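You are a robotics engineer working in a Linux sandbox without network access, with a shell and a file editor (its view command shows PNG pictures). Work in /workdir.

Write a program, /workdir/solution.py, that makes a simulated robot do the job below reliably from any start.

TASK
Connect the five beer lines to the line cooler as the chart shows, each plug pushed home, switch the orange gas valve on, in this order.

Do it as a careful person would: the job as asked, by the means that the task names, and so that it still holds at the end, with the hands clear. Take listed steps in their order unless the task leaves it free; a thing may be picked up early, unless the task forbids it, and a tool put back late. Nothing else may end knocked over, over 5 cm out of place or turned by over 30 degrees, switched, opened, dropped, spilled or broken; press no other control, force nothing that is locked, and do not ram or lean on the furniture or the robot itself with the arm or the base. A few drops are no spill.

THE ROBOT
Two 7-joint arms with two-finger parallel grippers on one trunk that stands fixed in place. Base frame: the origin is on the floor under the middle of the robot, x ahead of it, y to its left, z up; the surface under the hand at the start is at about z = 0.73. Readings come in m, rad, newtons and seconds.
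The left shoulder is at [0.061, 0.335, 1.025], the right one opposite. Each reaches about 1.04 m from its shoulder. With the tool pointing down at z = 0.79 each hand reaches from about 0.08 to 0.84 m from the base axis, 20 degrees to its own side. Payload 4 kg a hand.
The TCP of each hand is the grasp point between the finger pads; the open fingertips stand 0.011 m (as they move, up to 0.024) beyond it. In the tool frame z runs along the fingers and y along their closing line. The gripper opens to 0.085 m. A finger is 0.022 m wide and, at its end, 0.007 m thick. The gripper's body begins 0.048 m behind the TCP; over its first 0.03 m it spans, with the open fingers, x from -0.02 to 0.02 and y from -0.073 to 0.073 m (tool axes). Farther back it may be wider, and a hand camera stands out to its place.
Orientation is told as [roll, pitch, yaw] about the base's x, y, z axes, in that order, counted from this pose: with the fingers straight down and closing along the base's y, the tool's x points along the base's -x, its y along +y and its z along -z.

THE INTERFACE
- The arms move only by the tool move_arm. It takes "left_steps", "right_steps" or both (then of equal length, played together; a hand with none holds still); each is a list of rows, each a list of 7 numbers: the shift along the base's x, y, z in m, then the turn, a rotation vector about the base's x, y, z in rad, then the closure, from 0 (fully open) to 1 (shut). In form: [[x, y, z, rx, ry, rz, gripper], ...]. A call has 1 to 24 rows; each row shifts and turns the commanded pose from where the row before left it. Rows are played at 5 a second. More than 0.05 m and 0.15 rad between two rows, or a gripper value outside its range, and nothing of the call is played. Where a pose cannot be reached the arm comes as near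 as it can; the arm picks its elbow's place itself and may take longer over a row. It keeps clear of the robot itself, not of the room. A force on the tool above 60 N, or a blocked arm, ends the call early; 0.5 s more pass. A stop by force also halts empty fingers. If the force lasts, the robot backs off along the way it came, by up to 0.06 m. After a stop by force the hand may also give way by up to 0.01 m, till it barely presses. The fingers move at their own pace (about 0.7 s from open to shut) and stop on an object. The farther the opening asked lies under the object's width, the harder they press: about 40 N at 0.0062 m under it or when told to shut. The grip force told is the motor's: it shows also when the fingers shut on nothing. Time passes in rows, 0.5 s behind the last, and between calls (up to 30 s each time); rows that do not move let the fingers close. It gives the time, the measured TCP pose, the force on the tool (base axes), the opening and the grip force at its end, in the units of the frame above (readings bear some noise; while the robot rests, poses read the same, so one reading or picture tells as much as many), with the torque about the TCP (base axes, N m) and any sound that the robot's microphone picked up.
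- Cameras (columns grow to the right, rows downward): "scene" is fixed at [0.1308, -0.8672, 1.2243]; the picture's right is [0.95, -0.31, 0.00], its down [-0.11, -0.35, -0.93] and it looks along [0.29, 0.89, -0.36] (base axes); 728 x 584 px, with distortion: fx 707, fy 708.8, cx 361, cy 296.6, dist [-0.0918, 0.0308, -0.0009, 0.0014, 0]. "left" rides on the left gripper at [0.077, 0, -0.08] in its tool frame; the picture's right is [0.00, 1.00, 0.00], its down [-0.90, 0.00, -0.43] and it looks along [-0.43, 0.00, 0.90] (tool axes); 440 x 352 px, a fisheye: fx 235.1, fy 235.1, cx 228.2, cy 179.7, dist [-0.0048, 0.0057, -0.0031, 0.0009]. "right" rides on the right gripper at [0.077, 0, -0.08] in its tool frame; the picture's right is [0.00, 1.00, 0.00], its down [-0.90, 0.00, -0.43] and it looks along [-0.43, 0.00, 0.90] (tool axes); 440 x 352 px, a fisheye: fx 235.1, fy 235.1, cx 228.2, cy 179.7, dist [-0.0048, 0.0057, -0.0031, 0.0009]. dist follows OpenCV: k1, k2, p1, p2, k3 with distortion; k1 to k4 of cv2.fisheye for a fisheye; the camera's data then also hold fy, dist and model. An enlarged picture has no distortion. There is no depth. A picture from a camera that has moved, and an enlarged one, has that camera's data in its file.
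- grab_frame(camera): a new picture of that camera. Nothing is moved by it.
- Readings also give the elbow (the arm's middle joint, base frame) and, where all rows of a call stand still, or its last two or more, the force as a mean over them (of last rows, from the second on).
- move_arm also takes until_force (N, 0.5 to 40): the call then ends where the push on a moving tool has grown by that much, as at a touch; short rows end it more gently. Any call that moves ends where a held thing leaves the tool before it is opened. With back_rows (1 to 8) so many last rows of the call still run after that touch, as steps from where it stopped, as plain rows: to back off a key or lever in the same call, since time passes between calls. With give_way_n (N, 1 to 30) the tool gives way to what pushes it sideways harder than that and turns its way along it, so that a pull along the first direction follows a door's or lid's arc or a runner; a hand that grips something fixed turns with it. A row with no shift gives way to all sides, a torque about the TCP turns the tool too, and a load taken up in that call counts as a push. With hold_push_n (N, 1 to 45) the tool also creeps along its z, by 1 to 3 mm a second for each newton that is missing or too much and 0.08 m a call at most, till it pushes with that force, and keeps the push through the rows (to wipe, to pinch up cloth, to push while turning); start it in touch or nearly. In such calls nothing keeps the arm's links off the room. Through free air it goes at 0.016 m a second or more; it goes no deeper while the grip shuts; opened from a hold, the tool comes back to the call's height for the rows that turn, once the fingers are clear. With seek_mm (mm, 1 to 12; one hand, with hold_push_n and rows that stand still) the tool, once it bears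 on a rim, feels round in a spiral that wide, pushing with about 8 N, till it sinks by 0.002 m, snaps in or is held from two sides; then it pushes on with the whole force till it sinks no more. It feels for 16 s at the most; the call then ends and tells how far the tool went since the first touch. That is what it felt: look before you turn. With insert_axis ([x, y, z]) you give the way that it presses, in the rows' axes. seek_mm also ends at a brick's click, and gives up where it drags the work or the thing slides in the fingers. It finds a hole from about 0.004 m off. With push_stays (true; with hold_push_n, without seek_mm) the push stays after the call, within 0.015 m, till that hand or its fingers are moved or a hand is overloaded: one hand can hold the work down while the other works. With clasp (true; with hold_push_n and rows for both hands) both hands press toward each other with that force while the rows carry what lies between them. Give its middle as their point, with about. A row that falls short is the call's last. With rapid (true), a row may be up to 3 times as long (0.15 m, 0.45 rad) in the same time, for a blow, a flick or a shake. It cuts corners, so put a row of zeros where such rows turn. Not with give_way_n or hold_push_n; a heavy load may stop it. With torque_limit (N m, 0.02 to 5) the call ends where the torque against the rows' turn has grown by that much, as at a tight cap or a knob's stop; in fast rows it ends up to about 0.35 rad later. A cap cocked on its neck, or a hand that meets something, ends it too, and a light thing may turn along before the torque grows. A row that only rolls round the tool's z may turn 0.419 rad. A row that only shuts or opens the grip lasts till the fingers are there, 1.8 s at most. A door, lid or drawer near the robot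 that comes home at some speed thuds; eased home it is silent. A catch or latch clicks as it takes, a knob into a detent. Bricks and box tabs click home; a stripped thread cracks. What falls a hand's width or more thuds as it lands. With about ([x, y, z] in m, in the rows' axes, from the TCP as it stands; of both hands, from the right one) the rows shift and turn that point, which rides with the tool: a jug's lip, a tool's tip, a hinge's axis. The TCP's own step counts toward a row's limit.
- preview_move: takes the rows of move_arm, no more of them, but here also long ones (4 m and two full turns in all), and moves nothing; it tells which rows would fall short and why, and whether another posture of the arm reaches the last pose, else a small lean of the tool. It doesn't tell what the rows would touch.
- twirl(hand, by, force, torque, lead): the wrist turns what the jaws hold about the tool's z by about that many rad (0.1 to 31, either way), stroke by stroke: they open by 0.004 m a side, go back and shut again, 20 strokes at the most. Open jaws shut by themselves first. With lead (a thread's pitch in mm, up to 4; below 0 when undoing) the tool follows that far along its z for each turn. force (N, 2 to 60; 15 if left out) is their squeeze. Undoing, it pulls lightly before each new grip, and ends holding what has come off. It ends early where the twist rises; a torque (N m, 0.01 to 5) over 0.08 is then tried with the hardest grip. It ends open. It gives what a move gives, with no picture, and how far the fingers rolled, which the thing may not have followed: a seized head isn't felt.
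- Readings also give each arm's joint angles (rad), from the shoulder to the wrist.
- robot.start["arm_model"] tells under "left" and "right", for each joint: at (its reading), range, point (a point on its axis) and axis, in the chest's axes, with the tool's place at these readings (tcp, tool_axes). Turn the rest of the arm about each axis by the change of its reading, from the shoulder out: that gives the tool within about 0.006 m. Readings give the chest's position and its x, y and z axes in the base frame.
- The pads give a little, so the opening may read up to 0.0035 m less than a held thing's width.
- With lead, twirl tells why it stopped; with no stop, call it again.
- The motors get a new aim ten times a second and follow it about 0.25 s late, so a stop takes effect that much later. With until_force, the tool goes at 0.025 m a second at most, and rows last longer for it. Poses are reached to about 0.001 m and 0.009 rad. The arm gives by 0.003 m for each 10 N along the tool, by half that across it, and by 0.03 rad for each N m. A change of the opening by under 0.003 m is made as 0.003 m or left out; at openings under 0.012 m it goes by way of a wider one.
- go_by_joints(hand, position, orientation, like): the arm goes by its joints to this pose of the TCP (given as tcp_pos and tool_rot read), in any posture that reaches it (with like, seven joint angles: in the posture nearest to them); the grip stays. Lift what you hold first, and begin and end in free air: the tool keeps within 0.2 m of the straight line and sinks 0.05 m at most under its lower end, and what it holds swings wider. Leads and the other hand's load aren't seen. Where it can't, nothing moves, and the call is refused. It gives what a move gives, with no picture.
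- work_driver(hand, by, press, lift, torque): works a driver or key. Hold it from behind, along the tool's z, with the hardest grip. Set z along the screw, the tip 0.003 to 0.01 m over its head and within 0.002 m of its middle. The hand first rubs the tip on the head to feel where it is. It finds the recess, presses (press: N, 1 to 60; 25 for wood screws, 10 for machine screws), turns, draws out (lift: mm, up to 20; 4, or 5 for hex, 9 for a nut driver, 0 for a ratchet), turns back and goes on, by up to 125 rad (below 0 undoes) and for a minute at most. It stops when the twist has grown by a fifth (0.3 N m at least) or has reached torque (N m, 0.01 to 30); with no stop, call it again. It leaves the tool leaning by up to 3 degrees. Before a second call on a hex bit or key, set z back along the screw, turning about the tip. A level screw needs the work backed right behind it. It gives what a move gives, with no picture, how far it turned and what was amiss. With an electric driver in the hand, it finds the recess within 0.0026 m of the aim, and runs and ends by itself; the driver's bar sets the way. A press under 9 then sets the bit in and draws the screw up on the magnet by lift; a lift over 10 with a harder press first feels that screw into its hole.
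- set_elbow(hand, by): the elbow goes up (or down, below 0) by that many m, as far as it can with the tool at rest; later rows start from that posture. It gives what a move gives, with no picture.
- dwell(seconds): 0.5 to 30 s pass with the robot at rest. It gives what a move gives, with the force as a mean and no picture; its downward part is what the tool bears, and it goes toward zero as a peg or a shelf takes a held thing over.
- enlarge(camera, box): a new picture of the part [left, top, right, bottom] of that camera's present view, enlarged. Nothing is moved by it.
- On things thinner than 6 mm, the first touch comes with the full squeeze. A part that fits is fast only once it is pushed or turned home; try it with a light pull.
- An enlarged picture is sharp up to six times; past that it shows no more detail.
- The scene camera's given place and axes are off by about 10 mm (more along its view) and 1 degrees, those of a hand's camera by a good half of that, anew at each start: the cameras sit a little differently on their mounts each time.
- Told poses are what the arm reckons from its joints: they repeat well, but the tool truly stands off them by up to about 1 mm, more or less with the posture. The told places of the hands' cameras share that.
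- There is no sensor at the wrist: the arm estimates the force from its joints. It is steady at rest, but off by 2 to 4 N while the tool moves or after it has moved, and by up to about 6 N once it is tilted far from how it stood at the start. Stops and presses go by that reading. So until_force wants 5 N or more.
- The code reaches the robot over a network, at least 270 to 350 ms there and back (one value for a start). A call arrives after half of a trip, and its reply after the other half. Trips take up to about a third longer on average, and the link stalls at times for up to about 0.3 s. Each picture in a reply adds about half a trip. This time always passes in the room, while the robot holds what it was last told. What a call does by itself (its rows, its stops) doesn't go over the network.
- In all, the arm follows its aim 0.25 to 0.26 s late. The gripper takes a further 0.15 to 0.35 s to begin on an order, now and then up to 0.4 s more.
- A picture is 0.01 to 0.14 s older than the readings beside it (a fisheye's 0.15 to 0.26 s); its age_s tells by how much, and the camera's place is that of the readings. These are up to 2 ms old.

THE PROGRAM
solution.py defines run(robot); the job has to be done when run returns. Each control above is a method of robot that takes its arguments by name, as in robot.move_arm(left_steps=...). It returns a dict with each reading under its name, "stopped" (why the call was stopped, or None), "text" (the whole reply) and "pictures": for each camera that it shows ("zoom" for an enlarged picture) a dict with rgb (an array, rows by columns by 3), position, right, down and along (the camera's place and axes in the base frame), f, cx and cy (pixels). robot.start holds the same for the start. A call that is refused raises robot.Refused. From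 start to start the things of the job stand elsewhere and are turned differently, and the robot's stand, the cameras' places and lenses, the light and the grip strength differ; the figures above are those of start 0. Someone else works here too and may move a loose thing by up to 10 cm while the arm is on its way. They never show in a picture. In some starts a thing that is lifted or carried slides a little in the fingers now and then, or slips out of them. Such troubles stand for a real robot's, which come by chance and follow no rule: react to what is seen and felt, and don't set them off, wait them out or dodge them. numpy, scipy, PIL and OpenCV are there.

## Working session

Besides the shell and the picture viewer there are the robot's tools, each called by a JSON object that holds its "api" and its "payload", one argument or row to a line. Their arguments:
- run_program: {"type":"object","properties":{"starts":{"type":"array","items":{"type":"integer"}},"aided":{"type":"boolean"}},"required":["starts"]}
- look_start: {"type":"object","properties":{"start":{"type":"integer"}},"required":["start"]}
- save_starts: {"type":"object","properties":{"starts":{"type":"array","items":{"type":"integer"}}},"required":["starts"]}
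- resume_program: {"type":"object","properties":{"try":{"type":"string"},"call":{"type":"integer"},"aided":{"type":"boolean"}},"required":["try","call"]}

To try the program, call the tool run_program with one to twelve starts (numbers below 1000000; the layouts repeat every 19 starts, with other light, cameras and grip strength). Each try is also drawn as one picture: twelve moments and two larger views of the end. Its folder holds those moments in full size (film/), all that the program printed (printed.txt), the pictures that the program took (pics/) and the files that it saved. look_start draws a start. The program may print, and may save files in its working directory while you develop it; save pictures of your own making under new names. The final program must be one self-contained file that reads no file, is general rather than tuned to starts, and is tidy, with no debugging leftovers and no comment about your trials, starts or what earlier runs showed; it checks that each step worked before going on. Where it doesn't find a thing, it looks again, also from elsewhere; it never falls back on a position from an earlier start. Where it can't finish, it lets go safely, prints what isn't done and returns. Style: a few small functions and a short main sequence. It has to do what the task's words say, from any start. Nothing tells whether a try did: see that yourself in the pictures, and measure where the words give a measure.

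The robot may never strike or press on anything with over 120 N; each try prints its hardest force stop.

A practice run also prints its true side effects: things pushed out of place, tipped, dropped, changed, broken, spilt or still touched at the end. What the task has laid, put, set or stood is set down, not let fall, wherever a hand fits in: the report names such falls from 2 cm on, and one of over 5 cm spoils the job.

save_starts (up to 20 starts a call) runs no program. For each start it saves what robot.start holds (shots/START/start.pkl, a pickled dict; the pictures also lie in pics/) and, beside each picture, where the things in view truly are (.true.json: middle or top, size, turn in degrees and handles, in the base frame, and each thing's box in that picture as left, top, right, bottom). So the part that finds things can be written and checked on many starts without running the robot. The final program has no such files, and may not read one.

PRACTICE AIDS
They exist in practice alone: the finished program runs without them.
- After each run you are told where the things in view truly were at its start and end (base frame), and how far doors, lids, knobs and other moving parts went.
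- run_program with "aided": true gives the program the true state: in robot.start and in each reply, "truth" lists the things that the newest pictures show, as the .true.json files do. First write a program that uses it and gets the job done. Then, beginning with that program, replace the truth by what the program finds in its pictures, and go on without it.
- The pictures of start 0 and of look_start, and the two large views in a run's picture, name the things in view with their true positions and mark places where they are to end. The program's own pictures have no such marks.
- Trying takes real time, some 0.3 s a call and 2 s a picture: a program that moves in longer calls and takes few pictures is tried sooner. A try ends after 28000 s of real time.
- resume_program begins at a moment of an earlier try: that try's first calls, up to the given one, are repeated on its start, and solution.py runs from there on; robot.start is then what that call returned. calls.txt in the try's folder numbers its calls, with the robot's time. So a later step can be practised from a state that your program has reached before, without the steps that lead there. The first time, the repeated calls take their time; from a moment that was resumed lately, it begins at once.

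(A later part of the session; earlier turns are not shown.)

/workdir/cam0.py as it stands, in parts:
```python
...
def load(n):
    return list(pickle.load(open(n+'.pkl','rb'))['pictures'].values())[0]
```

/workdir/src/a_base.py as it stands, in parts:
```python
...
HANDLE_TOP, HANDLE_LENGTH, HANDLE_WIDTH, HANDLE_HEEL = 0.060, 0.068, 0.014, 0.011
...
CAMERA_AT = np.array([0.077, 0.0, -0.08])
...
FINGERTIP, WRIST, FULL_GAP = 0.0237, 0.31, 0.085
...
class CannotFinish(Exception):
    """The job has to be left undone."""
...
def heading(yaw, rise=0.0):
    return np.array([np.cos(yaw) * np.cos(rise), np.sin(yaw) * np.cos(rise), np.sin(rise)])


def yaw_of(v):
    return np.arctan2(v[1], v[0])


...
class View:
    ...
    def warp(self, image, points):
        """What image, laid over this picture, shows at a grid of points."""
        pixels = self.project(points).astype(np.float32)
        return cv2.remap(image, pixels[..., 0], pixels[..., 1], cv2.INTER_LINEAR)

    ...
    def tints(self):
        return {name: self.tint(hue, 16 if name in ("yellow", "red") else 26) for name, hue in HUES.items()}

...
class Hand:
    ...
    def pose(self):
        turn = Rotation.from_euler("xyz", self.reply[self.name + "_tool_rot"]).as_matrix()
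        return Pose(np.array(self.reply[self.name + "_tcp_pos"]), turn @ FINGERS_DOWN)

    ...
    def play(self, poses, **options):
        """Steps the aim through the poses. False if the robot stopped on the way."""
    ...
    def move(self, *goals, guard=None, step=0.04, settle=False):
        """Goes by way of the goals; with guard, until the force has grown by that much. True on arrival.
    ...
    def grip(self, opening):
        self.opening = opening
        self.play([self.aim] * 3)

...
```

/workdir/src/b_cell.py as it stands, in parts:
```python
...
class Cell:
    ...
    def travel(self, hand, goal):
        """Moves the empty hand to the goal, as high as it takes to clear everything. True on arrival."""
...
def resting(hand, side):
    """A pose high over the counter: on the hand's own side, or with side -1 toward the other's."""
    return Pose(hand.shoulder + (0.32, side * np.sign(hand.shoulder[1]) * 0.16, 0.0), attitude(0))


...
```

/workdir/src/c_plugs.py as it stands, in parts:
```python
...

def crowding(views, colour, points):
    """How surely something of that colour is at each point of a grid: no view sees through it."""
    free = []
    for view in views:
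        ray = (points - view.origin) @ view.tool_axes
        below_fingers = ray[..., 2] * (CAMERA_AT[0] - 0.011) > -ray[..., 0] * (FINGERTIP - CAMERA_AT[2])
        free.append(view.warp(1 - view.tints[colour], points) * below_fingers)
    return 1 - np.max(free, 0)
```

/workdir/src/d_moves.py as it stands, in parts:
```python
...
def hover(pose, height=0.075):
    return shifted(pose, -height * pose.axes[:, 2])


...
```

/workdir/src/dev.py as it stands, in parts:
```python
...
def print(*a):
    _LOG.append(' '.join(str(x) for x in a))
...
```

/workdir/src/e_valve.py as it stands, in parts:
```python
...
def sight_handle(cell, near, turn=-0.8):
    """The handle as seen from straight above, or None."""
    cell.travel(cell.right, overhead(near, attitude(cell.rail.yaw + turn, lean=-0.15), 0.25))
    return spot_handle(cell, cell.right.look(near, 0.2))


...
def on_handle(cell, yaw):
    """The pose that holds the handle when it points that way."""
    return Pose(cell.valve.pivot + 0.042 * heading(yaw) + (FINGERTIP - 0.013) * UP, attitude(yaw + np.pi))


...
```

```bash
cd /workdir/src; cat d_moves.py
```

```text
# ---------------------------------------------------------------- holding a plug

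Grasp = namedtuple("Grasp", "pose cost direct")


class Landing(namedtuple("Landing", "cost shift side gap")):
    """A way to a grasp: down at the side, across just over the plug, down beside it, and along it by the shift."""

    def poses(self, grasp):
        down = shifted(grasp, self.shift)
        return shifted(hover(down, 0.0175), self.side), hover(down, 0.0175), down


def hover(pose, height=0.075):
    return shifted(pose, -height * pose.axes[:, 2])


def in_hand(pose, held):
    """Where a plug that is given in tool axes is when the hand has that pose."""
    return Plug(pose.at + pose.axes @ held.at, pose.axes @ held.axis)


def as_held(pose, plug):
    """The plug in tool axes, once the fingers have closed on it in that pose."""
    return Plug((plug.at - pose.at) @ pose.axes * (1, 0, 1), unit(plug.axis @ pose.axes * (1, 0, 1)))


def holding(held, plug, roll):
    """The hand's pose that brings the held plug to the place of that level one."""
    axes = attitude(yaw_of(plug.axis), roll, np.arcsin(held.axis[2]), flipped=held.axis[0] > 0)
    return Pose(plug.at - axes @ held.at, axes)


def grasp_pose(cell, plug, flipped, roll, lean):
    """The pose that takes the plug as deep as the counter allows, and how far the fingertips pass its axis."""
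    axes = attitude(yaw_of(plug.axis), roll, lean + np.arcsin(plug.axis[2]), flipped)
    middle = plug.at + GRIP_AT * plug.axis
    corner = np.abs(axes[2, :2]) @ (0.011, NARROW_GAP / 2 + 0.007)
    bite = min(0.005, (middle[2] - cell.counter - 0.0005 - corner) / -axes[2, 2])
    return Pose(middle - (FINGERTIP - bite) * axes[:, 2], axes), bite


def feasible(cell, pose, margin=0.003):
    way = [pose, hover(pose, 0.035), hover(pose)]
    return -0.8 < angles_of(pose.axes)[0] < 3.8 and cell.left.reaches(*way) and cell.room(way, WIDE_GAP) > margin


def choose_roll(cell, socket, held):
    """The least roll about the plug with which the arm gets from before the socket to beyond home; or None."""
    for roll in sorted(np.linspace(-0.6, 0.6, 13), key=abs):
        staged, home, beyond = (holding(held, socket.plug(short), roll) for short in (STAGE + 0.004, 0, -0.03))
        if cell.left.reaches(staged, beyond) and cell.room([home], 2 * PLUG_RADIUS) > 0.001:
            return roll
    return None


def plan_grasp(cell, socket, plug):
    """The best way to take the plug, or None. Only a direct one holds it so that it can go into the socket."""
    options = []
    for flipped, roll, lean in itertools.product((False, True), np.linspace(-0.54, 0.54, 13),
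                                                 (-0.35, -0.18, 0, 0.18, 0.28, 0.35, 0.43)):
        pose, bite = grasp_pose(cell, plug, flipped, roll, lean)
        direct = abs(roll) < 0.1 and lean > 0.25
        if bite > -0.002:
            options.append(Grasp(pose, 2 - 100 * bite, False))
            options += [Grasp(pose, abs(roll) + abs(lean - 0.35) + 0.3 * flipped, True)] * int(direct)
    for grasp in sorted(options, key=lambda option: option.cost):
        if feasible(cell, grasp.pose):
            if not grasp.direct or choose_roll(cell, socket, as_held(grasp.pose, plug)) is not None:
                return grasp
    return None


# ---------------------------------------------------------------- taking a plug from the counter

def obstruction(cell, views, colour, plug, pose, neighbours):
    """Places round the plug (along it, aside), and how surely something lies there or hangs over them.

    Over is meant the way that the fingers come.
    """
    along, aside = (part.ravel() for part in np.meshgrid(np.arange(-0.06, 0.05, 0.002), np.arange(-0.054, 0.055, 0.002)))
    floor = plug.at + np.c_[along, aside] @ level_axes(yaw_of(plug.axis)).T[:2]
    heights = np.arange(0.002, 0.056, 0.003)
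    points = floor + (cell.counter + heights - plug.at[2])[:, None, None] * pose.axes[:, 2] / pose.axes[2, 2]
    taken = np.max([crowding(views, name, points) * ((name != colour) | (np.abs(aside) > 0.009)) for name in COLOURS], 0)
    boxes = [Box(other.at + 0.005 * other.axis, level_axes(yaw_of(other.axis)), np.array([0.026, 0.006, 0.02]))
             for other in neighbours if np.linalg.norm(other.at - plug.at) > 0.01]
    lying = np.maximum(taken[heights < 0.016].max(0), clearance(floor, boxes) < 0)
    return along, aside, lying, taken[heights > 0.018].max(0)


def landings(cell, views, colour, plug, pose, neighbours):
    """Ways to bring the fingers down beside the plug, best first."""
    along, aside, lying, hanging = obstruction(cell, views, colour, plug, pose, neighbours)
    ahead, left, _ = level_axes(yaw_of(plug.axis)).T
    gaps = (WIDE_GAP, NARROW_GAP) if abs(pose.axes[2, 1]) < 0.05 else (NARROW_GAP,)
    found = []
    for shift, side in itertools.product((0, -0.012, -0.024, -0.036, 0.012, 0.024, 0.036), (0, 0.03, -0.03)):
        way = Landing(0, shift * ahead, side * left, 0)
        if (shift or side) and not all(feasible(cell, other) for other in way.poses(pose)):
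            continue
        beside = np.abs(along - GRIP_AT - shift) < 0.0125
        for gap in gaps:
            cost = (2 * lying[beside & (np.abs(np.abs(aside) - gap / 2 - 0.0035) < 0.004)].mean()
                    + 3 * hanging[beside & (np.abs(aside - side) < gap / 2 + 0.008)].mean()
                    + 2.5 * abs(shift) + 4 * abs(side) + 0.02 * (shift > 0) + 0.02 * (gap == NARROW_GAP))
            found.append(way._replace(cost=cost, gap=gap))
    return sorted(found, key=lambda way: way.cost)


def on_counter(cell, back, side):
    """The place that far in front of the cooler's ports and to their left."""
    return cell.cooler.middle - back * cell.cooler.inward + side * cell.cooler.left - SOCKET_HEIGHT * UP


def look_down(cell, place, turn=0):
    """Brings the left hand's camera high over the place; turn picks one of several ways to stand."""
    poses = [cell.left.eased(overhead(place, attitude(cell.cooler.yaw + yaw, lean=-0.15), height))
             for height in (0.3, 0.38) for yaw in np.roll((1.3, 2.4, 0.3), turn)]
    cell.travel(cell.left, next((pose for pose in poses if cell.room([pose]) > 0.015), resting(cell.left, -1)))


def failures(cell, plug):
    """How often the hand has come away empty from where the plug lies."""
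    return sum(np.linalg.norm(place - plug.at) < 0.012 for place in cell.misses)


def difficulty(cell, socket, view, plug, neighbours):
    """What it would cost to take that plug; of a line's two, the one farther from the sockets should go first."""
    grasp = plan_grasp(cell, socket, plug)
    if not grasp:
        return np.inf
    landing = landings(cell, [view], socket.colour, plug, grasp.pose, neighbours)[0]
    return grasp.cost + landing.cost + 0.4 * failures(cell, plug) + 5 * (plug.at - socket.hole) @ socket.row.inward


def find_plug(cell, socket, turn):
    """Looks down on the counter, first where the line was last seen, for its plug that is easiest to take.

    Gives it, the view and all loose plugs in that.
    """
    places = [on_counter(cell, back, side)
              for back, side in itertools.product((0.13, 0.04, 0.22), (-0.25, -0.05, 0.15, -0.43, 0.3))]
    if socket.colour in cell.last_seen:
        places.sort(key=lambda place: np.linalg.norm(place - cell.last_seen[socket.colour]))
        places.insert(0, cell.last_seen[socket.colour])
    for place in places:
        look_down(cell, place, turn)
        for target in (place, None):
            view = cell.left.look(target, 0.36)
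            plugs = sight_plugs(cell, view)
            neighbours = sum(plugs.values(), [])
            costs = [difficulty(cell, socket, view, plug, neighbours) for plug in plugs[socket.colour]]
            if min(costs, default=np.inf) < np.inf:
                return plugs[socket.colour][np.argmin(costs)], view, neighbours
    raise CannotFinish(f"no loose {socket.colour} plug was found within reach")


def close_in(cell, socket, plug, view):
    """Hovers over the plug and measures it from two views. Gives it, its grasp and those views, or None."""
    hand, colour = cell.left, socket.colour
    for _ in range(3):
        grasp = plan_grasp(cell, socket, plug)
        if not grasp or not cell.travel(hand, hover(grasp.pose)):
            return None
        views = [view, hand.look(plug.at, 0.15)]
        fitted, misfit = fit_plug(views, colour, plug, level_axes(yaw_of(plug.axis)), (0.003, 0.002, 0.001, 0, 0.03, 0.05))
        print('MISFIT2', round(misfit, 3))
        if misfit < 0.13 and fitted.at[2] > cell.counter + PLUG_RADIUS - 0.002:
            plug = Plug(np.maximum(fitted.at, (-1, -1, cell.counter + PLUG_RADIUS)), fitted.axis)
            grasp = plan_grasp(cell, socket, plug)
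            return grasp and (plug, grasp, views)
        seen = spot_plugs(cell, views[1], colour)
        if not seen:
            return (plug, grasp, [view]) if failures(cell, plug) else None
        plug, view = min(seen, key=lambda other: np.linalg.norm(other.at - plug.at)), views[1]
    return None


def seize(cell, pose, landing):
    """Goes that way to the pose and closes. True if that holds one plug."""
    hand, (entry, over, down) = cell.left, landing.poses(pose)
    hand.opening = landing.gap
    cell.travel(hand, hover(entry, 0.04))
    if not hand.move(entry, over, down, guard=7, step=0.004) and np.linalg.norm(hand.pose.at - down.at) > 0.005:
        return False
    if landing.shift.any():
        hand.move(at_height(pose, max(pose.at[2], hand.pose.at[2]) + 0.0005), guard=10)
    if np.linalg.norm(hand.pose.at - pose.at) > 0.0055:
        return False
    hand.grip(0)
    return 0.012 < hand.gap < 0.0172


def let_go(cell):
    """Opens as wide as there is room for and draws the fingers back."""
    hand = cell.left
    hand.grip(0.04 if cell.room([hand.pose], 0.04) > 0.002 else WIDE_GAP)
    hand.move(hover(hand.aim, 0.05), settle=True)


def better_place(cell, socket, view, plug, pose):
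    """The hand's pose that drags the plug, now held in that pose, to where it can be taken directly; or None."""
    options = []
    for reach, bearing in itertools.product((0.04, 0.06, 0.09, 0.13), np.linspace(-1.8, 1.8, 9)):
        way = reach * heading(yaw_of(plug.axis) + bearing)
        laid = Plug(np.r_[(plug.at + way)[:2], cell.counter + PLUG_RADIUS], heading(yaw_of(way + 0.12 * plug.axis)))
        spin = Rotation.from_rotvec((yaw_of(laid.axis) - yaw_of(plug.axis)) * UP).as_matrix()
        patch = grid(laid.at, *level_axes(yaw_of(laid.axis)).T[:2], 0.05, 0.04, 0.002)
        cost = reach + 0.3 * view.warp(view.others(None), patch).mean()
        options.append((cost, laid, Pose(laid.at + spin @ (pose.at - plug.at), spin @ pose.axes)))
    fallback = None
    for _, laid, release in sorted(options, key=lambda option: option[0]):
        if (0.03 < (cell.cooler.middle - laid.at) @ cell.cooler.inward < 0.23 and feasible(cell, release)
                and cell.room(between(pose, release)) > 0.001):
            grasps = (plan_grasp(cell, socket, Plug(laid.at + 0.012 * heading(k * np.pi / 2), laid.axis)) for k in range(4))
            if all(grasp and grasp.direct for grasp in grasps):
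                return release
            fallback = release
    return fallback


def move_aside(cell, socket, view, plug):
    """Drags the plug, which is held but can't go into the socket like that, to a better place."""
    hand, pose = cell.left, cell.left.pose
    release = better_place(cell, socket, view, plug, pose)
    if release:
        hand.move(shifted(pose, 0.008 * UP), shifted(release, 0.008 * UP), guard=12)
        hand.move(at_height(hand.aim, release.at[2]), guard=7, step=0.004)
        cell.last_seen[socket.colour] = hand.pose.at + FINGERTIP * hand.pose.axes[:, 2]


def take_plug(cell, socket, attempt):
    """Takes a loose plug for the socket. Gives it in the tool's axes, or None if the hand is empty again."""
    hand = cell.left
    hand.opening = WIDE_GAP
    plug, overview, neighbours = find_plug(cell, socket, attempt // 2)
    found = close_in(cell, socket, plug, overview)
    if found:
        plug, grasp, views = found
        ways = landings(cell, views, socket.colour, plug, grasp.pose, neighbours)
        print('WAYS', [(round(w.cost, 2), round(w.shift @ plug.axis, 3), round(np.cross(plug.axis, w.side)[2], 3), w.gap) for w in ways[:4]])
        if seize(cell, grasp.pose, ways[failures(cell, plug) % len(ways)]):
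            if grasp.direct:
                return as_held(hand.pose, plug)
            move_aside(cell, socket, overview, plug)
        let_go(cell)
    cell.misses.append(plug.at)
    return None


# ---------------------------------------------------------------- connecting a plug

def measure_held(pose, view, colour, held):
    """The held plug as the view shows it, for it may have slipped, mostly along itself; None if it isn't there."""
    plug = in_hand(pose, held)
    axes = np.column_stack([plug.axis, pose.axes[:, 1], np.cross(plug.axis, pose.axes[:, 1])])
    fits = [fit_plug([view], colour, Plug(plug.at + slip * plug.axis, plug.axis), axes,
                     (0.003, 0.001, 0.0014, 0, 0.05, 0), 0.005) for slip in (0, 0.008, -0.008)]
    print('MISFIT', [round(f[1], 3) for f in fits])
    plug, misfit = min(fits, key=lambda fit: fit[1] + 2 * np.linalg.norm(fit[0].at - plug.at))
    return Plug((plug.at - pose.at) @ pose.axes, plug.axis @ pose.axes) if misfit < 0.15 else None


def carry(cell, socket, held, roll):
    """Brings the held plug, low and along the front of the units, before the socket. True on arrival."""
    hand, inward = cell.left, socket.row.inward
    height = cell.counter + CARRY_HEIGHT
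    start = in_hand(hand.pose, held).at
    lifted = shifted(hand.aim, (height - start[2]) * UP)
    back = min(0.0, (socket.hole - start) @ inward - LANE) * inward
    turned = holding(held, Plug(np.r_[(start + back)[:2], height], inward), 0)
    before = holding(held, Plug(np.r_[(socket.hole - LANE * inward)[:2], height], inward), roll)
    staged = holding(held, socket.plug(STAGE), roll)
    return hand.move(lifted, shifted(lifted, back), turned, before, staged, guard=12, settle=True)


def lay_down(cell):
    hand = cell.left
    if hand.gap > 0.008:
        hand.move(shifted(hand.aim, -0.05 * cell.cooler.inward), guard=12)
        hand.move(at_height(hand.aim, cell.counter + 0.027), guard=7)
    let_go(cell)


def see_hole(view, socket):
    """Where the view shows the socket's hole; its surveyed place if it is hidden."""
    spots = dark_spots(view, 2 * HOLE_RADIUS * view.focal[0] / np.linalg.norm(socket.hole - view.origin))
    seen = [point for point in view.on_plane(spots, socket.hole, socket.row.inward)
            if np.linalg.norm(point - socket.hole) < 0.003]
    return seen[0] if seen else socket.hole


def enter(hand, home, inward):
    """Puts the plug's tip into the hole, feeling for it if need be. True if it is in."""
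    hand.move(shifted(home, -0.019 * inward), guard=7)
    hand.move(shifted(home, -0.009 * inward), guard=7, step=0.002)
    if (home.at - hand.pose.at) @ inward > 0.012:
        print('RIM', np.round(1000 * (hand.pose.at - home.at), 1))
        hand.play([hand.aim] * 2, hold_push_n=9, seek_mm=5, insert_axis=inward.tolist())
    return (home.at - hand.pose.at) @ inward < 0.012


def push_home(hand, inward, rest):
    """Pushes harder step by step, giving way sideways, until the plug snaps in; then eases off. True if it did."""
    for _ in range(9):
        force = hand.force - rest
        if "snap" in hand.reply["text"]:
            break
        if not hand.play([shifted(hand.aim, 0.004 * inward + 0.0005 * (force - (force @ inward) * inward))]):
            break
    snapped = "snap" in hand.reply["text"]
    print('PUSHED', hand.force - rest, force, snapped)
    hand.play([hand.pose] * 2)
    return snapped


def plug_in(cell, socket, held):
    """Carries the held plug to the socket, pushes it in and lets go. True if it snapped home."""
    hand, inward = cell.left, socket.row.inward
    roll = choose_roll(cell, socket, held)
    if roll is not None and carry(cell, socket, held, roll):
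        view, rest = hand.look(socket.plug(STAGE - 0.008).at, 0.09), hand.force
        held = measure_held(hand.pose, view, socket.colour, held)
        hole, roll = see_hole(view, socket), held and choose_roll(cell, socket, held)
        print('HOLE', np.round(1000 * (hole - socket.hole), 1), roll)
        if roll is not None and enter(hand, shifted(holding(held, socket.plug(), roll), hole - socket.hole), inward):
            snapped = push_home(hand, inward, rest)
            print('END', np.round(1000 * (in_hand(hand.pose, held).at - socket.plug().at), 1))
            let_go(cell)
            cell.filled.add(socket)
            return snapped
    lay_down(cell)
    return False


def shortfall(view, socket):
    """How far short of home the view shows the socket's plug; None if it shows no plug there."""
    plug, misfit = fit_plug([view], socket.colour, socket.plug(), level_axes(socket.row.yaw),
                            (0.004, 0.001, 0.0002, 0, 0.01, 0.01), 0.005)
    print('HOME', socket.colour, np.round(1000 * (plug.at - socket.plug().at), 1), round(misfit, 3))
    return (socket.plug().at - plug.at) @ socket.row.inward if misfit < 0.2 else None


def sight_socket(cell, socket):
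    """The shortfall of the socket's plug, from the first of several sides that shows it."""
    for yaw, lean in ((0, 0.15), (0.7, 0.15), (-0.6, 0.3), (0, 0.6)):
        pose = cell.left.eased(facing(socket.plug().at, attitude(socket.row.yaw + yaw, lean=lean), 0.21))
        if cell.room([pose], cell.left.opening) > 0.005 and cell.travel(cell.left, pose):
            short = shortfall(cell.left.look(socket.plug().at, 0.09), socket)
            if short is not None:
                return short
    return None


def push_again(cell, socket, short):
    """Takes hold of the plug that sits that far short of home and pushes it on. True if it snapped home."""
    hand, plug = cell.left, socket.plug(short)
    cell.filled.discard(socket)
    held = as_held(grasp_pose(cell, plug, False, 0, 0.5)[0], plug)
    roll, snapped = choose_roll(cell, socket, held), False
    if roll is not None:
        if seize(cell, holding(held, plug, roll), Landing(0, np.zeros(3), np.zeros(3), WIDE_GAP)):
            snapped = push_home(hand, socket.row.inward, hand.force)
        let_go(cell)
    cell.filled.add(socket)
    return snapped


def connect(cell, socket):
    """Gets a plug of the socket's colour home in it, whatever it holds at first."""
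    for attempt in range(8):
        short = sight_socket(cell, socket) if socket in cell.filled else None
        if short is None:
            cell.filled.discard(socket)
            held = take_plug(cell, socket, attempt)
            if held and plug_in(cell, socket, held):
                return
        elif short < HOME_WITHIN or push_again(cell, socket, short):
            return
    raise CannotFinish(f"the {socket.colour} line could not be connected")


def connect_lines(cell, lines):
    """Connects first the lines whose plugs lie where the connected lines will come to hang."""
    for side in (0.15, -0.25):
        look_down(cell, on_counter(cell, 0.14, side))
        sight_plugs(cell, cell.left.look())
    slack, waiting = on_counter(cell, 0.2, -0.24), list(lines)
    while waiting:
        colour = min(waiting, key=lambda name: np.linalg.norm(cell.last_seen.get(name, slack + 1) - slack))
        waiting.remove(colour)
        for socket in lines[colour]:
            print('=== SOCKET', socket.colour, socket.hole)
            connect(cell, socket)


def check_lines(cell, lines):
    """Looks at every socket, and mends what is amiss, until all ten plugs are seen to be home."""
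    sockets = sorted(itertools.chain(*lines.values()), key=lambda socket: -socket.hole[1])
    for _ in range(3):
        amiss = [socket for socket in sockets if (short := sight_socket(cell, socket)) is None or short > HOME_WITHIN]
        if not amiss:
            return
        for socket in amiss:
            print('=== AMISS', socket.colour, socket.hole)
            connect(cell, socket)
    raise CannotFinish("not every plug stays home")
```

```bash
cd /workdir/src; cat e_valve.py m_main.py dev.py build.sh; ls /workdir/tools /workdir/runs
```

```text
# ---------------------------------------------------------------- the gas valve

Valve = namedtuple("Valve", "pivot yaw")
HANDLE_STENCIL = ((-32, 32, (0, 3, 6), 1.0), (-32, 32, (14, 18), -0.6), (40, 46, (0, 3, 6), -0.4),
                  (-46, -40, (0, 3, 6), -0.4))


def warmth(view):
    """For each pixel, from 0 to 1, how surely it is orange or brass, also where glare has bleached it."""
    red, green, blue = np.moveaxis(view.rgb, -1, 0)
    warm = np.minimum(red - blue, 5 * (green - blue))
    return np.clip((warm - 0.12 * red - 12) / 20, 0, 1) * (red > 0.85 * green)


def spot_handle(cell, view):
    """The middle and the yaw (either way along it) of the top of the orange handle, or None."""
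    def misses(values):
        inside = (HANDLE_LENGTH / 2, HANDLE_WIDTH / 2) - np.abs((places - values[:2]) @ level_axes(values[2])[:2, :2])
        return np.clip(0.5 + inside.min(1) / 0.004, 0, 1) - seen

    plan, points = view.plan(warmth(view), cell.counter + HANDLE_TOP)
    for at, yaw, _ in matches(plan, 0, points, HANDLE_STENCIL, 0.75):
        if clearance(at, cell.units) > 0.03:
            near = np.linalg.norm(points - at, axis=-1) < 0.045
            places, seen = points[near][:, :2], cv2.GaussianBlur(plan, (0, 0), 1.0)[near]
            x, y, yaw = optimize.least_squares(misses, [at[0], at[1], yaw], x_scale=(1, 1, 30)).x
            return np.array([x, y, at[2]]), yaw
    return None


def sight_handle(cell, near, turn=-0.8):
    """The handle as seen from straight above, or None."""
    cell.travel(cell.right, overhead(near, attitude(cell.rail.yaw + turn, lean=-0.15), 0.25))
    return spot_handle(cell, cell.right.look(near, 0.2))


def find_valve(cell):
    """Looks for the handle beside the rail; its pivot is at the end that has the brass post under it."""
    hand, row = cell.right, cell.rail
    for back, side in ((0.1, -0.22), (0.15, -0.35), (0.15, -0.05), (0.05, -0.3), (0.15, 0.15)):
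        place = row.middle - back * row.inward + side * row.left
        cell.travel(hand, facing(place, attitude(row.yaw, lean=0.15), 0.3))
        view = hand.look(place, 0.4)
        handle = spot_handle(cell, view)
        handle = handle and sight_handle(cell, handle[0])
        if handle:
            ends = [Valve(handle[0] - (HANDLE_LENGTH / 2 - HANDLE_HEEL) * heading(yaw), yaw)
                    for yaw in (handle[1], handle[1] + np.pi)]
            posts = [view.warp(warmth(view), grid(end.pivot - 0.042 * UP, row.left, UP, 0.014, 0.02, 0.001)).mean()
                     for end in ends]
            print('POSTS', posts)
            if abs(posts[0] - posts[1]) > 0.1:
                return ends[np.argmax(posts)]
    raise CannotFinish("the gas valve was not found")


def on_handle(cell, yaw):
    """The pose that holds the handle when it points that way."""
    return Pose(cell.valve.pivot + 0.042 * heading(yaw) + (FINGERTIP - 0.013) * UP, attitude(yaw + np.pi))


def switch_on(cell):
    """Turns the handle a quarter turn to the left, toward ON."""
    hand, on = cell.right, cell.valve.yaw + np.pi / 2
    cell.travel(cell.left, resting(cell.left, -1))
    for attempt in range(4):
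        handle = sight_handle(cell, cell.valve.pivot + 0.015 * heading(on - np.pi / 4))
        if not handle:
            continue
        left = (on - handle[1] + np.pi / 4) % np.pi - np.pi / 4
        print('LEFT', left)
        if left < 0.04:
            return
        hand.opening = 0.036
        cell.travel(hand, hover(on_handle(cell, on - left), 0.04))
        if hand.move(on_handle(cell, on - left), guard=7):
            hand.grip(0)
            print('GAP', hand.gap)
            for yaw in np.linspace(on - left, on + 0.06, 17)[1:]:
                hand.play([on_handle(cell, yaw)])
                print(hand.reply['right_ft_torque'])
        hand.grip(0.036)
        hand.move(hover(hand.aim, 0.05), settle=True)
    raise CannotFinish("the gas valve is not on")


def run(robot):
    cell = Cell(robot)
    try:
        survey(cell)
        lines = read_chart(cell)
        connect_lines(cell, lines)
        check_lines(cell, lines)
        switch_on(cell)
        print('SUCCESS')
    except CannotFinish as e:
        print('FAILED', e)
    for hand in cell.hands:
        cell.travel(hand, resting(hand, 1))


# ---- development tracing
import pickle as _pk, sys as _sys, re as _re
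np.set_printoptions(precision=4, suppress=True, linewidth=200)
_N = [0]
_T = {'truth': {}}
_look, _play, _rearrange = Hand.look, Hand.play, Hand.rearrange
def _who():
    f = _sys._getframe(2)
    while f.f_code.co_name in ('move', 'travel', 'grip', 'park', 'play', '<lambda>', 'g'): f = f.f_back
    return f.f_code.co_name
_cinit = Cell.__init__
def _cinit2(self, robot): _cinit(self, robot); _T['cell'] = self
Cell.__init__ = _cinit2
def _state():
    c = _T['cell']
    if c.rail is None or c.cooler is None: return None
    return dict(rows=[(r.middle, r.yaw, r.pitch) for r in (c.cooler, c.rail)], fixtures=[tuple(b) for b in c.fixtures], filled=[(s.row is c.rail, s.number, s.colour) for s in c.filled], shoulders=[h.shoulder for h in c.hands], mounts=[h.mount for h in c.hands], valve=c.valve and tuple(c.valve), last_seen=dict(c.last_seen))
def _look2(self, *a, **k):
    v = _look(self, *a, **k); _N[0] += 1
    name = f'v{_N[0]:03d}_{_who()}'; v.name = name
    _pk.dump(dict(picture=v.picture, tool=v.tool_axes, mount=self.mount, hand=self.name, pose=tuple(self.pose), gap=self.gap, truth=_T.get('last'), cell=_state()), open(name + '.pkl', 'wb'))
    print('  PIC', name, 'call', _T.get('n'))
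    return v
def _swivel(self):
    p = self.pose; a = unit(p.at - WRIST * p.axes[:, 2] - self.shoulder); up = unit(UP - a * a[2]); v = np.array(self.reply[self.name + '_elbow']) - self.shoulder
    return round(float(np.arctan2(v @ np.cross(up, a) * np.sign(self.shoulder[1]), v @ up)), 2)
def _say(self, who, n, goal):
    l = self.reply
    extra = '|'.join(x for x in l['text'].split('\n') if not x.startswith(('time', 'left_', 'right_', 'chest', 'left joints', 'right joints', 'stopped', 'stops so far')))
    print(f"   m{_T.get('n')} {l['time']} {who} {self.name[0]} n{n}", self.pose.at, np.round(angles_of(self.pose.axes), 2), 'e', np.round(1000 * (self.pose.at - goal.at), 1), 'F', self.force, self.gap, 'sw', _swivel(self), np.round(l[self.name + '_joint angles'], 1) if who in ('rearrange', 'find_plug', 'carry', 'close_in') else '', (l['stopped'] or '')[:90], extra[:260])
def _play2(self, poses, **k):
    r = _play(self, poses, **k); _say(self, _who(), len(poses), poses[-1]); return r
def _rearrange2(self, pose):
    _rearrange(self, pose); _say(self, 'rearrange', 0, pose)
Hand.look, Hand.play, Hand.rearrange = _look2, _play2, _rearrange2
class _R:
    def __init__(s, r): s._r = r; _T['n'] = 0
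    def __getattr__(s, k):
        v = getattr(s._r, k)
        if k in ('start', 'Refused'): return v
        def call(**kw):
            try: rep = v(**kw)
            except s._r.Refused as e: print('REFUSED', k, e); raise
            _T['n'] += 1
            if rep.get('truth') and rep.get('pictures'): _T['last'] = rep['truth']
            return rep
        return call
def _trace(name, show=lambda r, *a: r):
    f = globals()[name]
    def g(*a, **k):
        r = f(*a, **k); print(' ', name, '->', show(r, *a)); return r
    globals()[name] = g
def _err(plug, colour):
    t = [x for x in _T.get('last') or [] if x['name'] == colour + ' plug']
    if not t: return ''
    x = min(t, key=lambda x: np.linalg.norm(plug.at + .005 * plug.axis - x['centre']))
    return f"err {np.round(1000 * (plug.at + .005 * plug.axis - x['centre']), 1)} tilt {x.get('tilt')}"
def _pl(p): return f"{p.at} yaw {np.degrees(yaw_of(p.axis)):.0f} rise {np.degrees(np.arcsin(p.axis[2])):.1f}"
_trace('find_plug', lambda r, cell, s, *a: _pl(r[0]) + ' ' + _err(r[0], s.colour))
_trace('close_in', lambda r, cell, s, *a: r and _pl(r[0]) + ' ' + _err(r[0], s.colour) + f' grasp {np.round(angles_of(r[1].pose.axes), 2)} {r[1].direct}')
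_trace('seize', lambda r, *a: r)
_trace('measure_held', lambda r, pose, view, colour, held, *a: r and f"{r.at} lean {np.arcsin(r.axis[2]):.3f} d {np.round(1000 * (r.at - held.at), 1)} {np.arcsin(r.axis[2]) - np.arcsin(held.axis[2]):.3f} " + _err(in_hand(pose, r), colour))
_trace('find_valve', lambda r, *a: (r, [(t['pivot'], t['now']) for t in _T.get('last') or [] if 'valve' in t['name']]))
_trace('spot_handle')
_run = run
import builtins as _b
_LOG = []
def print(*a):
    _LOG.append(' '.join(str(x) for x in a))
def run(robot):
    try: _run(_R(robot))
    finally:
        open('log.txt', 'w').write('\n'.join(_LOG) + '\n')
        _b.print('\n'.join([l[:150] for l in _LOG if l.startswith(('FAILED', 'SUCCESS', 'REFUSED', '=== AMISS', 'Not done'))]))
        _b.print('takes', sum(l.startswith('  find_plug') for l in _LOG), 'rims', sum(l.startswith('RIM') for l in _LOG), 'heard', [h for l in _LOG for h in _re.findall(r'heard: ([a-z, ]+)', l) if h.strip() != 'snap'])

cd /workdir/src; cat a_base.py b_cell.py c_plugs.py d_moves.py $(ls e_valve.py 2>/dev/null) ${1:-m_main.py} dev.py > ../solution.py; python3 -c "import ast;ast.parse(open('/workdir/solution.py').read())"
/workdir/runs:
002_start0
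003_start0
004_start0
005_start0
006_start0
007_start2
007_start8
008_start0
009_start0
010_start0
010_start8
011_start0
011_start8

/workdir/tools:
brief.sh
detect.py
held.py
kin.py
off.py
show.py
```

```bash
cd /workdir/src; python3 - <<'E'
import re
s=open('c_plugs.py').read()
old=s[s.index('def crowding'):]
new='''def crowding(views, colour, points):
    """How surely something of that colour is at each point of a grid: some view shows it and none sees through it."""
    shown, free = [], []
    for view in views:
        ray = (points - view.origin) @ view.tool_axes
        past_fingers = ray[..., 2] * (CAMERA_AT[0] - 0.011) > -ray[..., 0] * (FINGERTIP - CAMERA_AT[2])
        shown.append(view.warp(view.tints[colour], points) * past_fingers)
        free.append(view.warp(1 - view.tints[colour], points) * past_fingers)
    return np.minimum(np.max(shown, 0), 1 - np.max(free, 0))
'''
s=s.replace(old,new)
open('c_plugs.py','w').write(s)
s=open('d_moves.py').read()
s=s.replace("(np.abs(aside) > 0.009)) for name","(np.abs(aside) > 0.011)) for name")
open('d_moves.py','w').write(s)
s=open('e_valve.py').read()
old=s[s.index('def switch_on'):]
new='''def swing_handle(cell, aim, goal):
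    """Swings the held handle from that yaw to the goal, making up for what the arm gives; then eases off."""
    hand = cell.right
    for _ in range(4):
        lag = (goal - yaw_of(hand.pose.at - cell.valve.pivot) + np.pi) % (2 * np.pi) - np.pi
        print('LAG', lag, hand.reply['right_ft_torque'])
        yaws = np.linspace(aim, aim + lag, int(abs(lag) / 0.08) + 2)[1:]
        if lag < 0.01 or not hand.play([on_handle(cell, yaw) for yaw in yaws]):
            break
        aim += lag
    hand.play([hand.pose] * 2)


def switch_on(cell):
    """Turns the handle a quarter turn to the left, toward ON, until it is seen to stand there."""
    hand, on = cell.right, cell.valve.yaw + np.pi / 2
    cell.travel(cell.left, resting(cell.left, -1))
    for attempt in range(5):
        handle = sight_handle(cell, cell.valve.pivot + 0.015 * heading(on - np.pi / 4), -0.8 + 0.3 * attempt)
        if not handle:
            continue
        to_go = (on - handle[1] + np.pi / 4) % np.pi - np.pi / 4
        print('LEFT', to_go)
        if to_go < 0.06:
            return
        hand.opening = 0.036
        cell.travel(hand, hover(on_handle(cell, on - to_go), 0.04))
        if hand.move(on_handle(cell, on - to_go), guard=7):
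            hand.grip(0)
            if abs(hand.gap - HANDLE_WIDTH) < 0.005:
                swing_handle(cell, on - to_go, on + 0.02)
        hand.grip(0.036)
        hand.move(hover(hand.aim, 0.05), settle=True)
    raise CannotFinish("the gas valve is not on")
'''
s=s.replace(old,new)
open('e_valve.py','w').write(s)
E
sh build.sh; nproc; free -g; python3 -c "
import json
for k in range(19):
    import glob
    f=glob.glob(f'/workdir/shots/{k}/**/*scene*.true.json',recursive=True)[0]
    t=json.load(open(f))
    t=t if isinstance(t,list) else t.get('things',t)
    v=[x for x in t if 'valve' in x['name']]
    print(k, v[0] if v and k<1 else '', [ (x['name'][:3], [round(c,2) for c in x['centre'][:2]]) for x in t if 'plug' in x['name']])
"
```

```text
2
               total        used        free      shared  buff/cache   available
Mem:               3           0           3           0           0           3
Swap:              0           0           0
0 {'name': 'orange gas valve', 'centre': [0.472, -0.361, 0.784], 'handles': [[0.472, -0.347, 0.784]], 'moves': 'turns', 'axis': [0.0, 0.0, 1.0], 'pivot': [0.472, -0.385, 0.776], 'now': 0.0, 'shut_open': [0.0, 90.0], 'box': [518, 461, 565, 513]} [('yel', [0.35, 0.4]), ('yel', [0.38, 0.41]), ('red', [0.38, -0.11]), ('red', [0.41, -0.13]), ('blu', [0.51, 0.33]), ('blu', [0.54, 0.33]), ('gre', [0.47, -0.02]), ('gre', [0.51, -0.03]), ('pur', [0.43, 0.27]), ('pur', [0.46, 0.26])]
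1  [('yel', [0.24, 0.23]), ('yel', [0.28, 0.22]), ('red', [0.28, -0.1]), ('red', [0.32, -0.1]), ('blu', [0.45, 0.4]), ('blu', [0.49, 0.4]), ('gre', [0.38, -0.01]), ('gre', [0.41, -0.0]), ('pur', [0.33, 0.38]), ('pur', [0.36, 0.39])]
2  [('yel', [0.25, 0.41]), ('yel', [0.28, 0.41]), ('red', [0.27, -0.06]), ('red', [0.3, -0.03]), ('blu', [0.41, 0.36]), ('blu', [0.44, 0.38]), ('gre', [0.39, -0.02]), ('gre', [0.41, 0.0]), ('pur', [0.32, 0.31]), ('pur', [0.36, 0.31])]
3  [('yel', [0.33, 0.45]), ('yel', [0.37, 0.47]), ('red', [0.3, 0.06]), ('red', [0.34, 0.07]), ('blu', [0.46, 0.31]), ('blu', [0.5, 0.31]), ('gre', [0.39, -0.0]), ('gre', [0.43, 0.0]), ('pur', [0.37, 0.36]), ('pur', [0.41, 0.35])]
4  [('yel', [0.27, 0.41]), ('yel', [0.31, 0.42]), ('red', [0.24, -0.07]), ('red', [0.28, -0.06]), ('blu', [0.44, 0.36]), ('blu', [0.48, 0.37]), ('gre', [0.38, -0.12]), ('gre', [0.42, -0.13]), ('pur', [0.32, 0.31]), ('pur', [0.35, 0.33])]
5  [('yel', [0.24, 0.36]), ('yel', [0.26, 0.37]), ('red', [0.27, 0.02]), ('red', [0.31, 0.01]), ('blu', [0.4, 0.43]), ('blu', [0.43, 0.45]), ('gre', [0.41, 0.03]), ('gre', [0.45, 0.03]), ('pur', [0.32, 0.4]), ('pur', [0.35, 0.39])]
6  [('yel', [0.25, 0.41]), ('yel', [0.27, 0.42]), ('red', [0.28, -0.0]), ('red', [0.31, 0.01]), ('blu', [0.44, 0.43]), ('blu', [0.46, 0.43]), ('gre', [0.41, 0.0]), ('gre', [0.45, 0.0]), ('pur', [0.34, 0.42]), ('pur', [0.41, 0.38])]
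7  [('yel', [0.23, 0.38]), ('yel', [0.27, 0.38]), ('red', [0.24, -0.09]), ('red', [0.28, -0.08]), ('blu', [0.39, 0.43]), ('blu', [0.43, 0.44]), ('gre', [0.38, -0.05]), ('gre', [0.41, -0.06]), ('pur', [0.32, 0.3]), ('pur', [0.35, 0.31])]
8  [('yel', [0.3, 0.34]), ('yel', [0.32, 0.34]), ('red', [0.24, -0.02]), ('red', [0.28, -0.01]), ('blu', [0.47, 0.49]), ('blu', [0.51, 0.49]), ('gre', [0.36, -0.0]), ('gre', [0.4, -0.0]), ('pur', [0.38, 0.48]), ('pur', [0.41, 0.47])]
9  [('yel', [0.25, 0.25]), ('yel', [0.28, 0.24]), ('red', [0.28, -0.09]), ('red', [0.31, -0.08]), ('blu', [0.4, 0.27]), ('blu', [0.43, 0.27]), ('gre', [0.4, 0.02]), ('gre', [0.43, 0.03]), ('pur', [0.4, 0.38]), ('pur', [0.43, 0.4])]
10  [('yel', [0.3, 0.39]), ('yel', [0.35, 0.41]), ('red', [0.3, -0.01]), ('red', [0.33, -0.02]), ('blu', [0.49, 0.4]), ('blu', [0.52, 0.41]), ('gre', [0.44, -0.03]), ('gre', [0.47, -0.05]), ('pur', [0.36, 0.32]), ('pur', [0.4, 0.33])]
11  [('yel', [0.37, 0.51]), ('yel', [0.4, 0.52]), ('red', [0.25, -0.02]), ('red', [0.3, 0.07]), ('blu', [0.46, 0.39]), ('blu', [0.5, 0.39]), ('gre', [0.42, 0.1]), ('gre', [0.45, 0.08]), ('pur', [0.32, 0.32]), ('pur', [0.41, 0.35])]
12  [('yel', [0.3, 0.34]), ('yel', [0.34, 0.35]), ('red', [0.28, 0.08]), ('red', [0.32, 0.09]), ('blu', [0.46, 0.47]), ('blu', [0.49, 0.46]), ('gre', [0.42, 0.1]), ('gre', [0.46, 0.09]), ('pur', [0.35, 0.48]), ('pur', [0.38, 0.47])]
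13  [('yel', [0.29, 0.32]), ('yel', [0.33, 0.31]), ('red', [0.34, 0.01]), ('red', [0.36, 0.03]), ('blu', [0.49, 0.42]), ('blu', [0.53, 0.43]), ('gre', [0.46, 0.03]), ('gre', [0.49, 0.03]), ('pur', [0.32, 0.4]), ('pur', [0.35, 0.41])]
14  [('yel', [0.32, 0.42]), ('yel', [0.36, 0.42]), ('red', [0.31, 0.01]), ('red', [0.34, 0.01]), ('blu', [0.5, 0.38]), ('blu', [0.54, 0.38]), ('gre', [0.43, -0.1]), ('gre', [0.47, -0.1]), ('pur', [0.37, 0.34]), ('pur', [0.41, 0.35])]
15  [('yel', [0.35, 0.48]), ('yel', [0.39, 0.49]), ('red', [0.27, -0.07]), ('red', [0.3, -0.07]), ('blu', [0.4, 0.28]), ('blu', [0.44, 0.29]), ('gre', [0.34, 0.01]), ('gre', [0.38, 0.0]), ('pur', [0.31, 0.34]), ('pur', [0.35, 0.34])]
16  [('yel', [0.34, 0.41]), ('yel', [0.37, 0.43]), ('red', [0.38, 0.08]), ('red', [0.42, 0.07]), ('blu', [0.51, 0.37]), ('blu', [0.55, 0.34]), ('gre', [0.51, 0.0]), ('gre', [0.55, 0.0]), ('pur', [0.47, 0.45]), ('pur', [0.5, 0.43])]
17  [('yel', [0.29, 0.49]), ('yel', [0.33, 0.51]), ('red', [0.28, 0.13]), ('red', [0.32, 0.12]), ('blu', [0.48, 0.47]), ('blu', [0.52, 0.48]), ('gre', [0.42, 0.05]), ('gre', [0.45, 0.07]), ('pur', [0.37, 0.43]), ('pur', [0.4, 0.42])]
18  [('yel', [0.22, 0.24]), ('yel', [0.27, 0.26]), ('red', [0.26, -0.17]), ('red', [0.29, -0.15]), ('blu', [0.39, 0.23]), ('blu', [0.42, 0.2]), ('gre', [0.36, -0.12]), ('gre', [0.4, -0.13]), ('pur', [0.33, 0.3]), ('pur', [0.35, 0.31])]
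```

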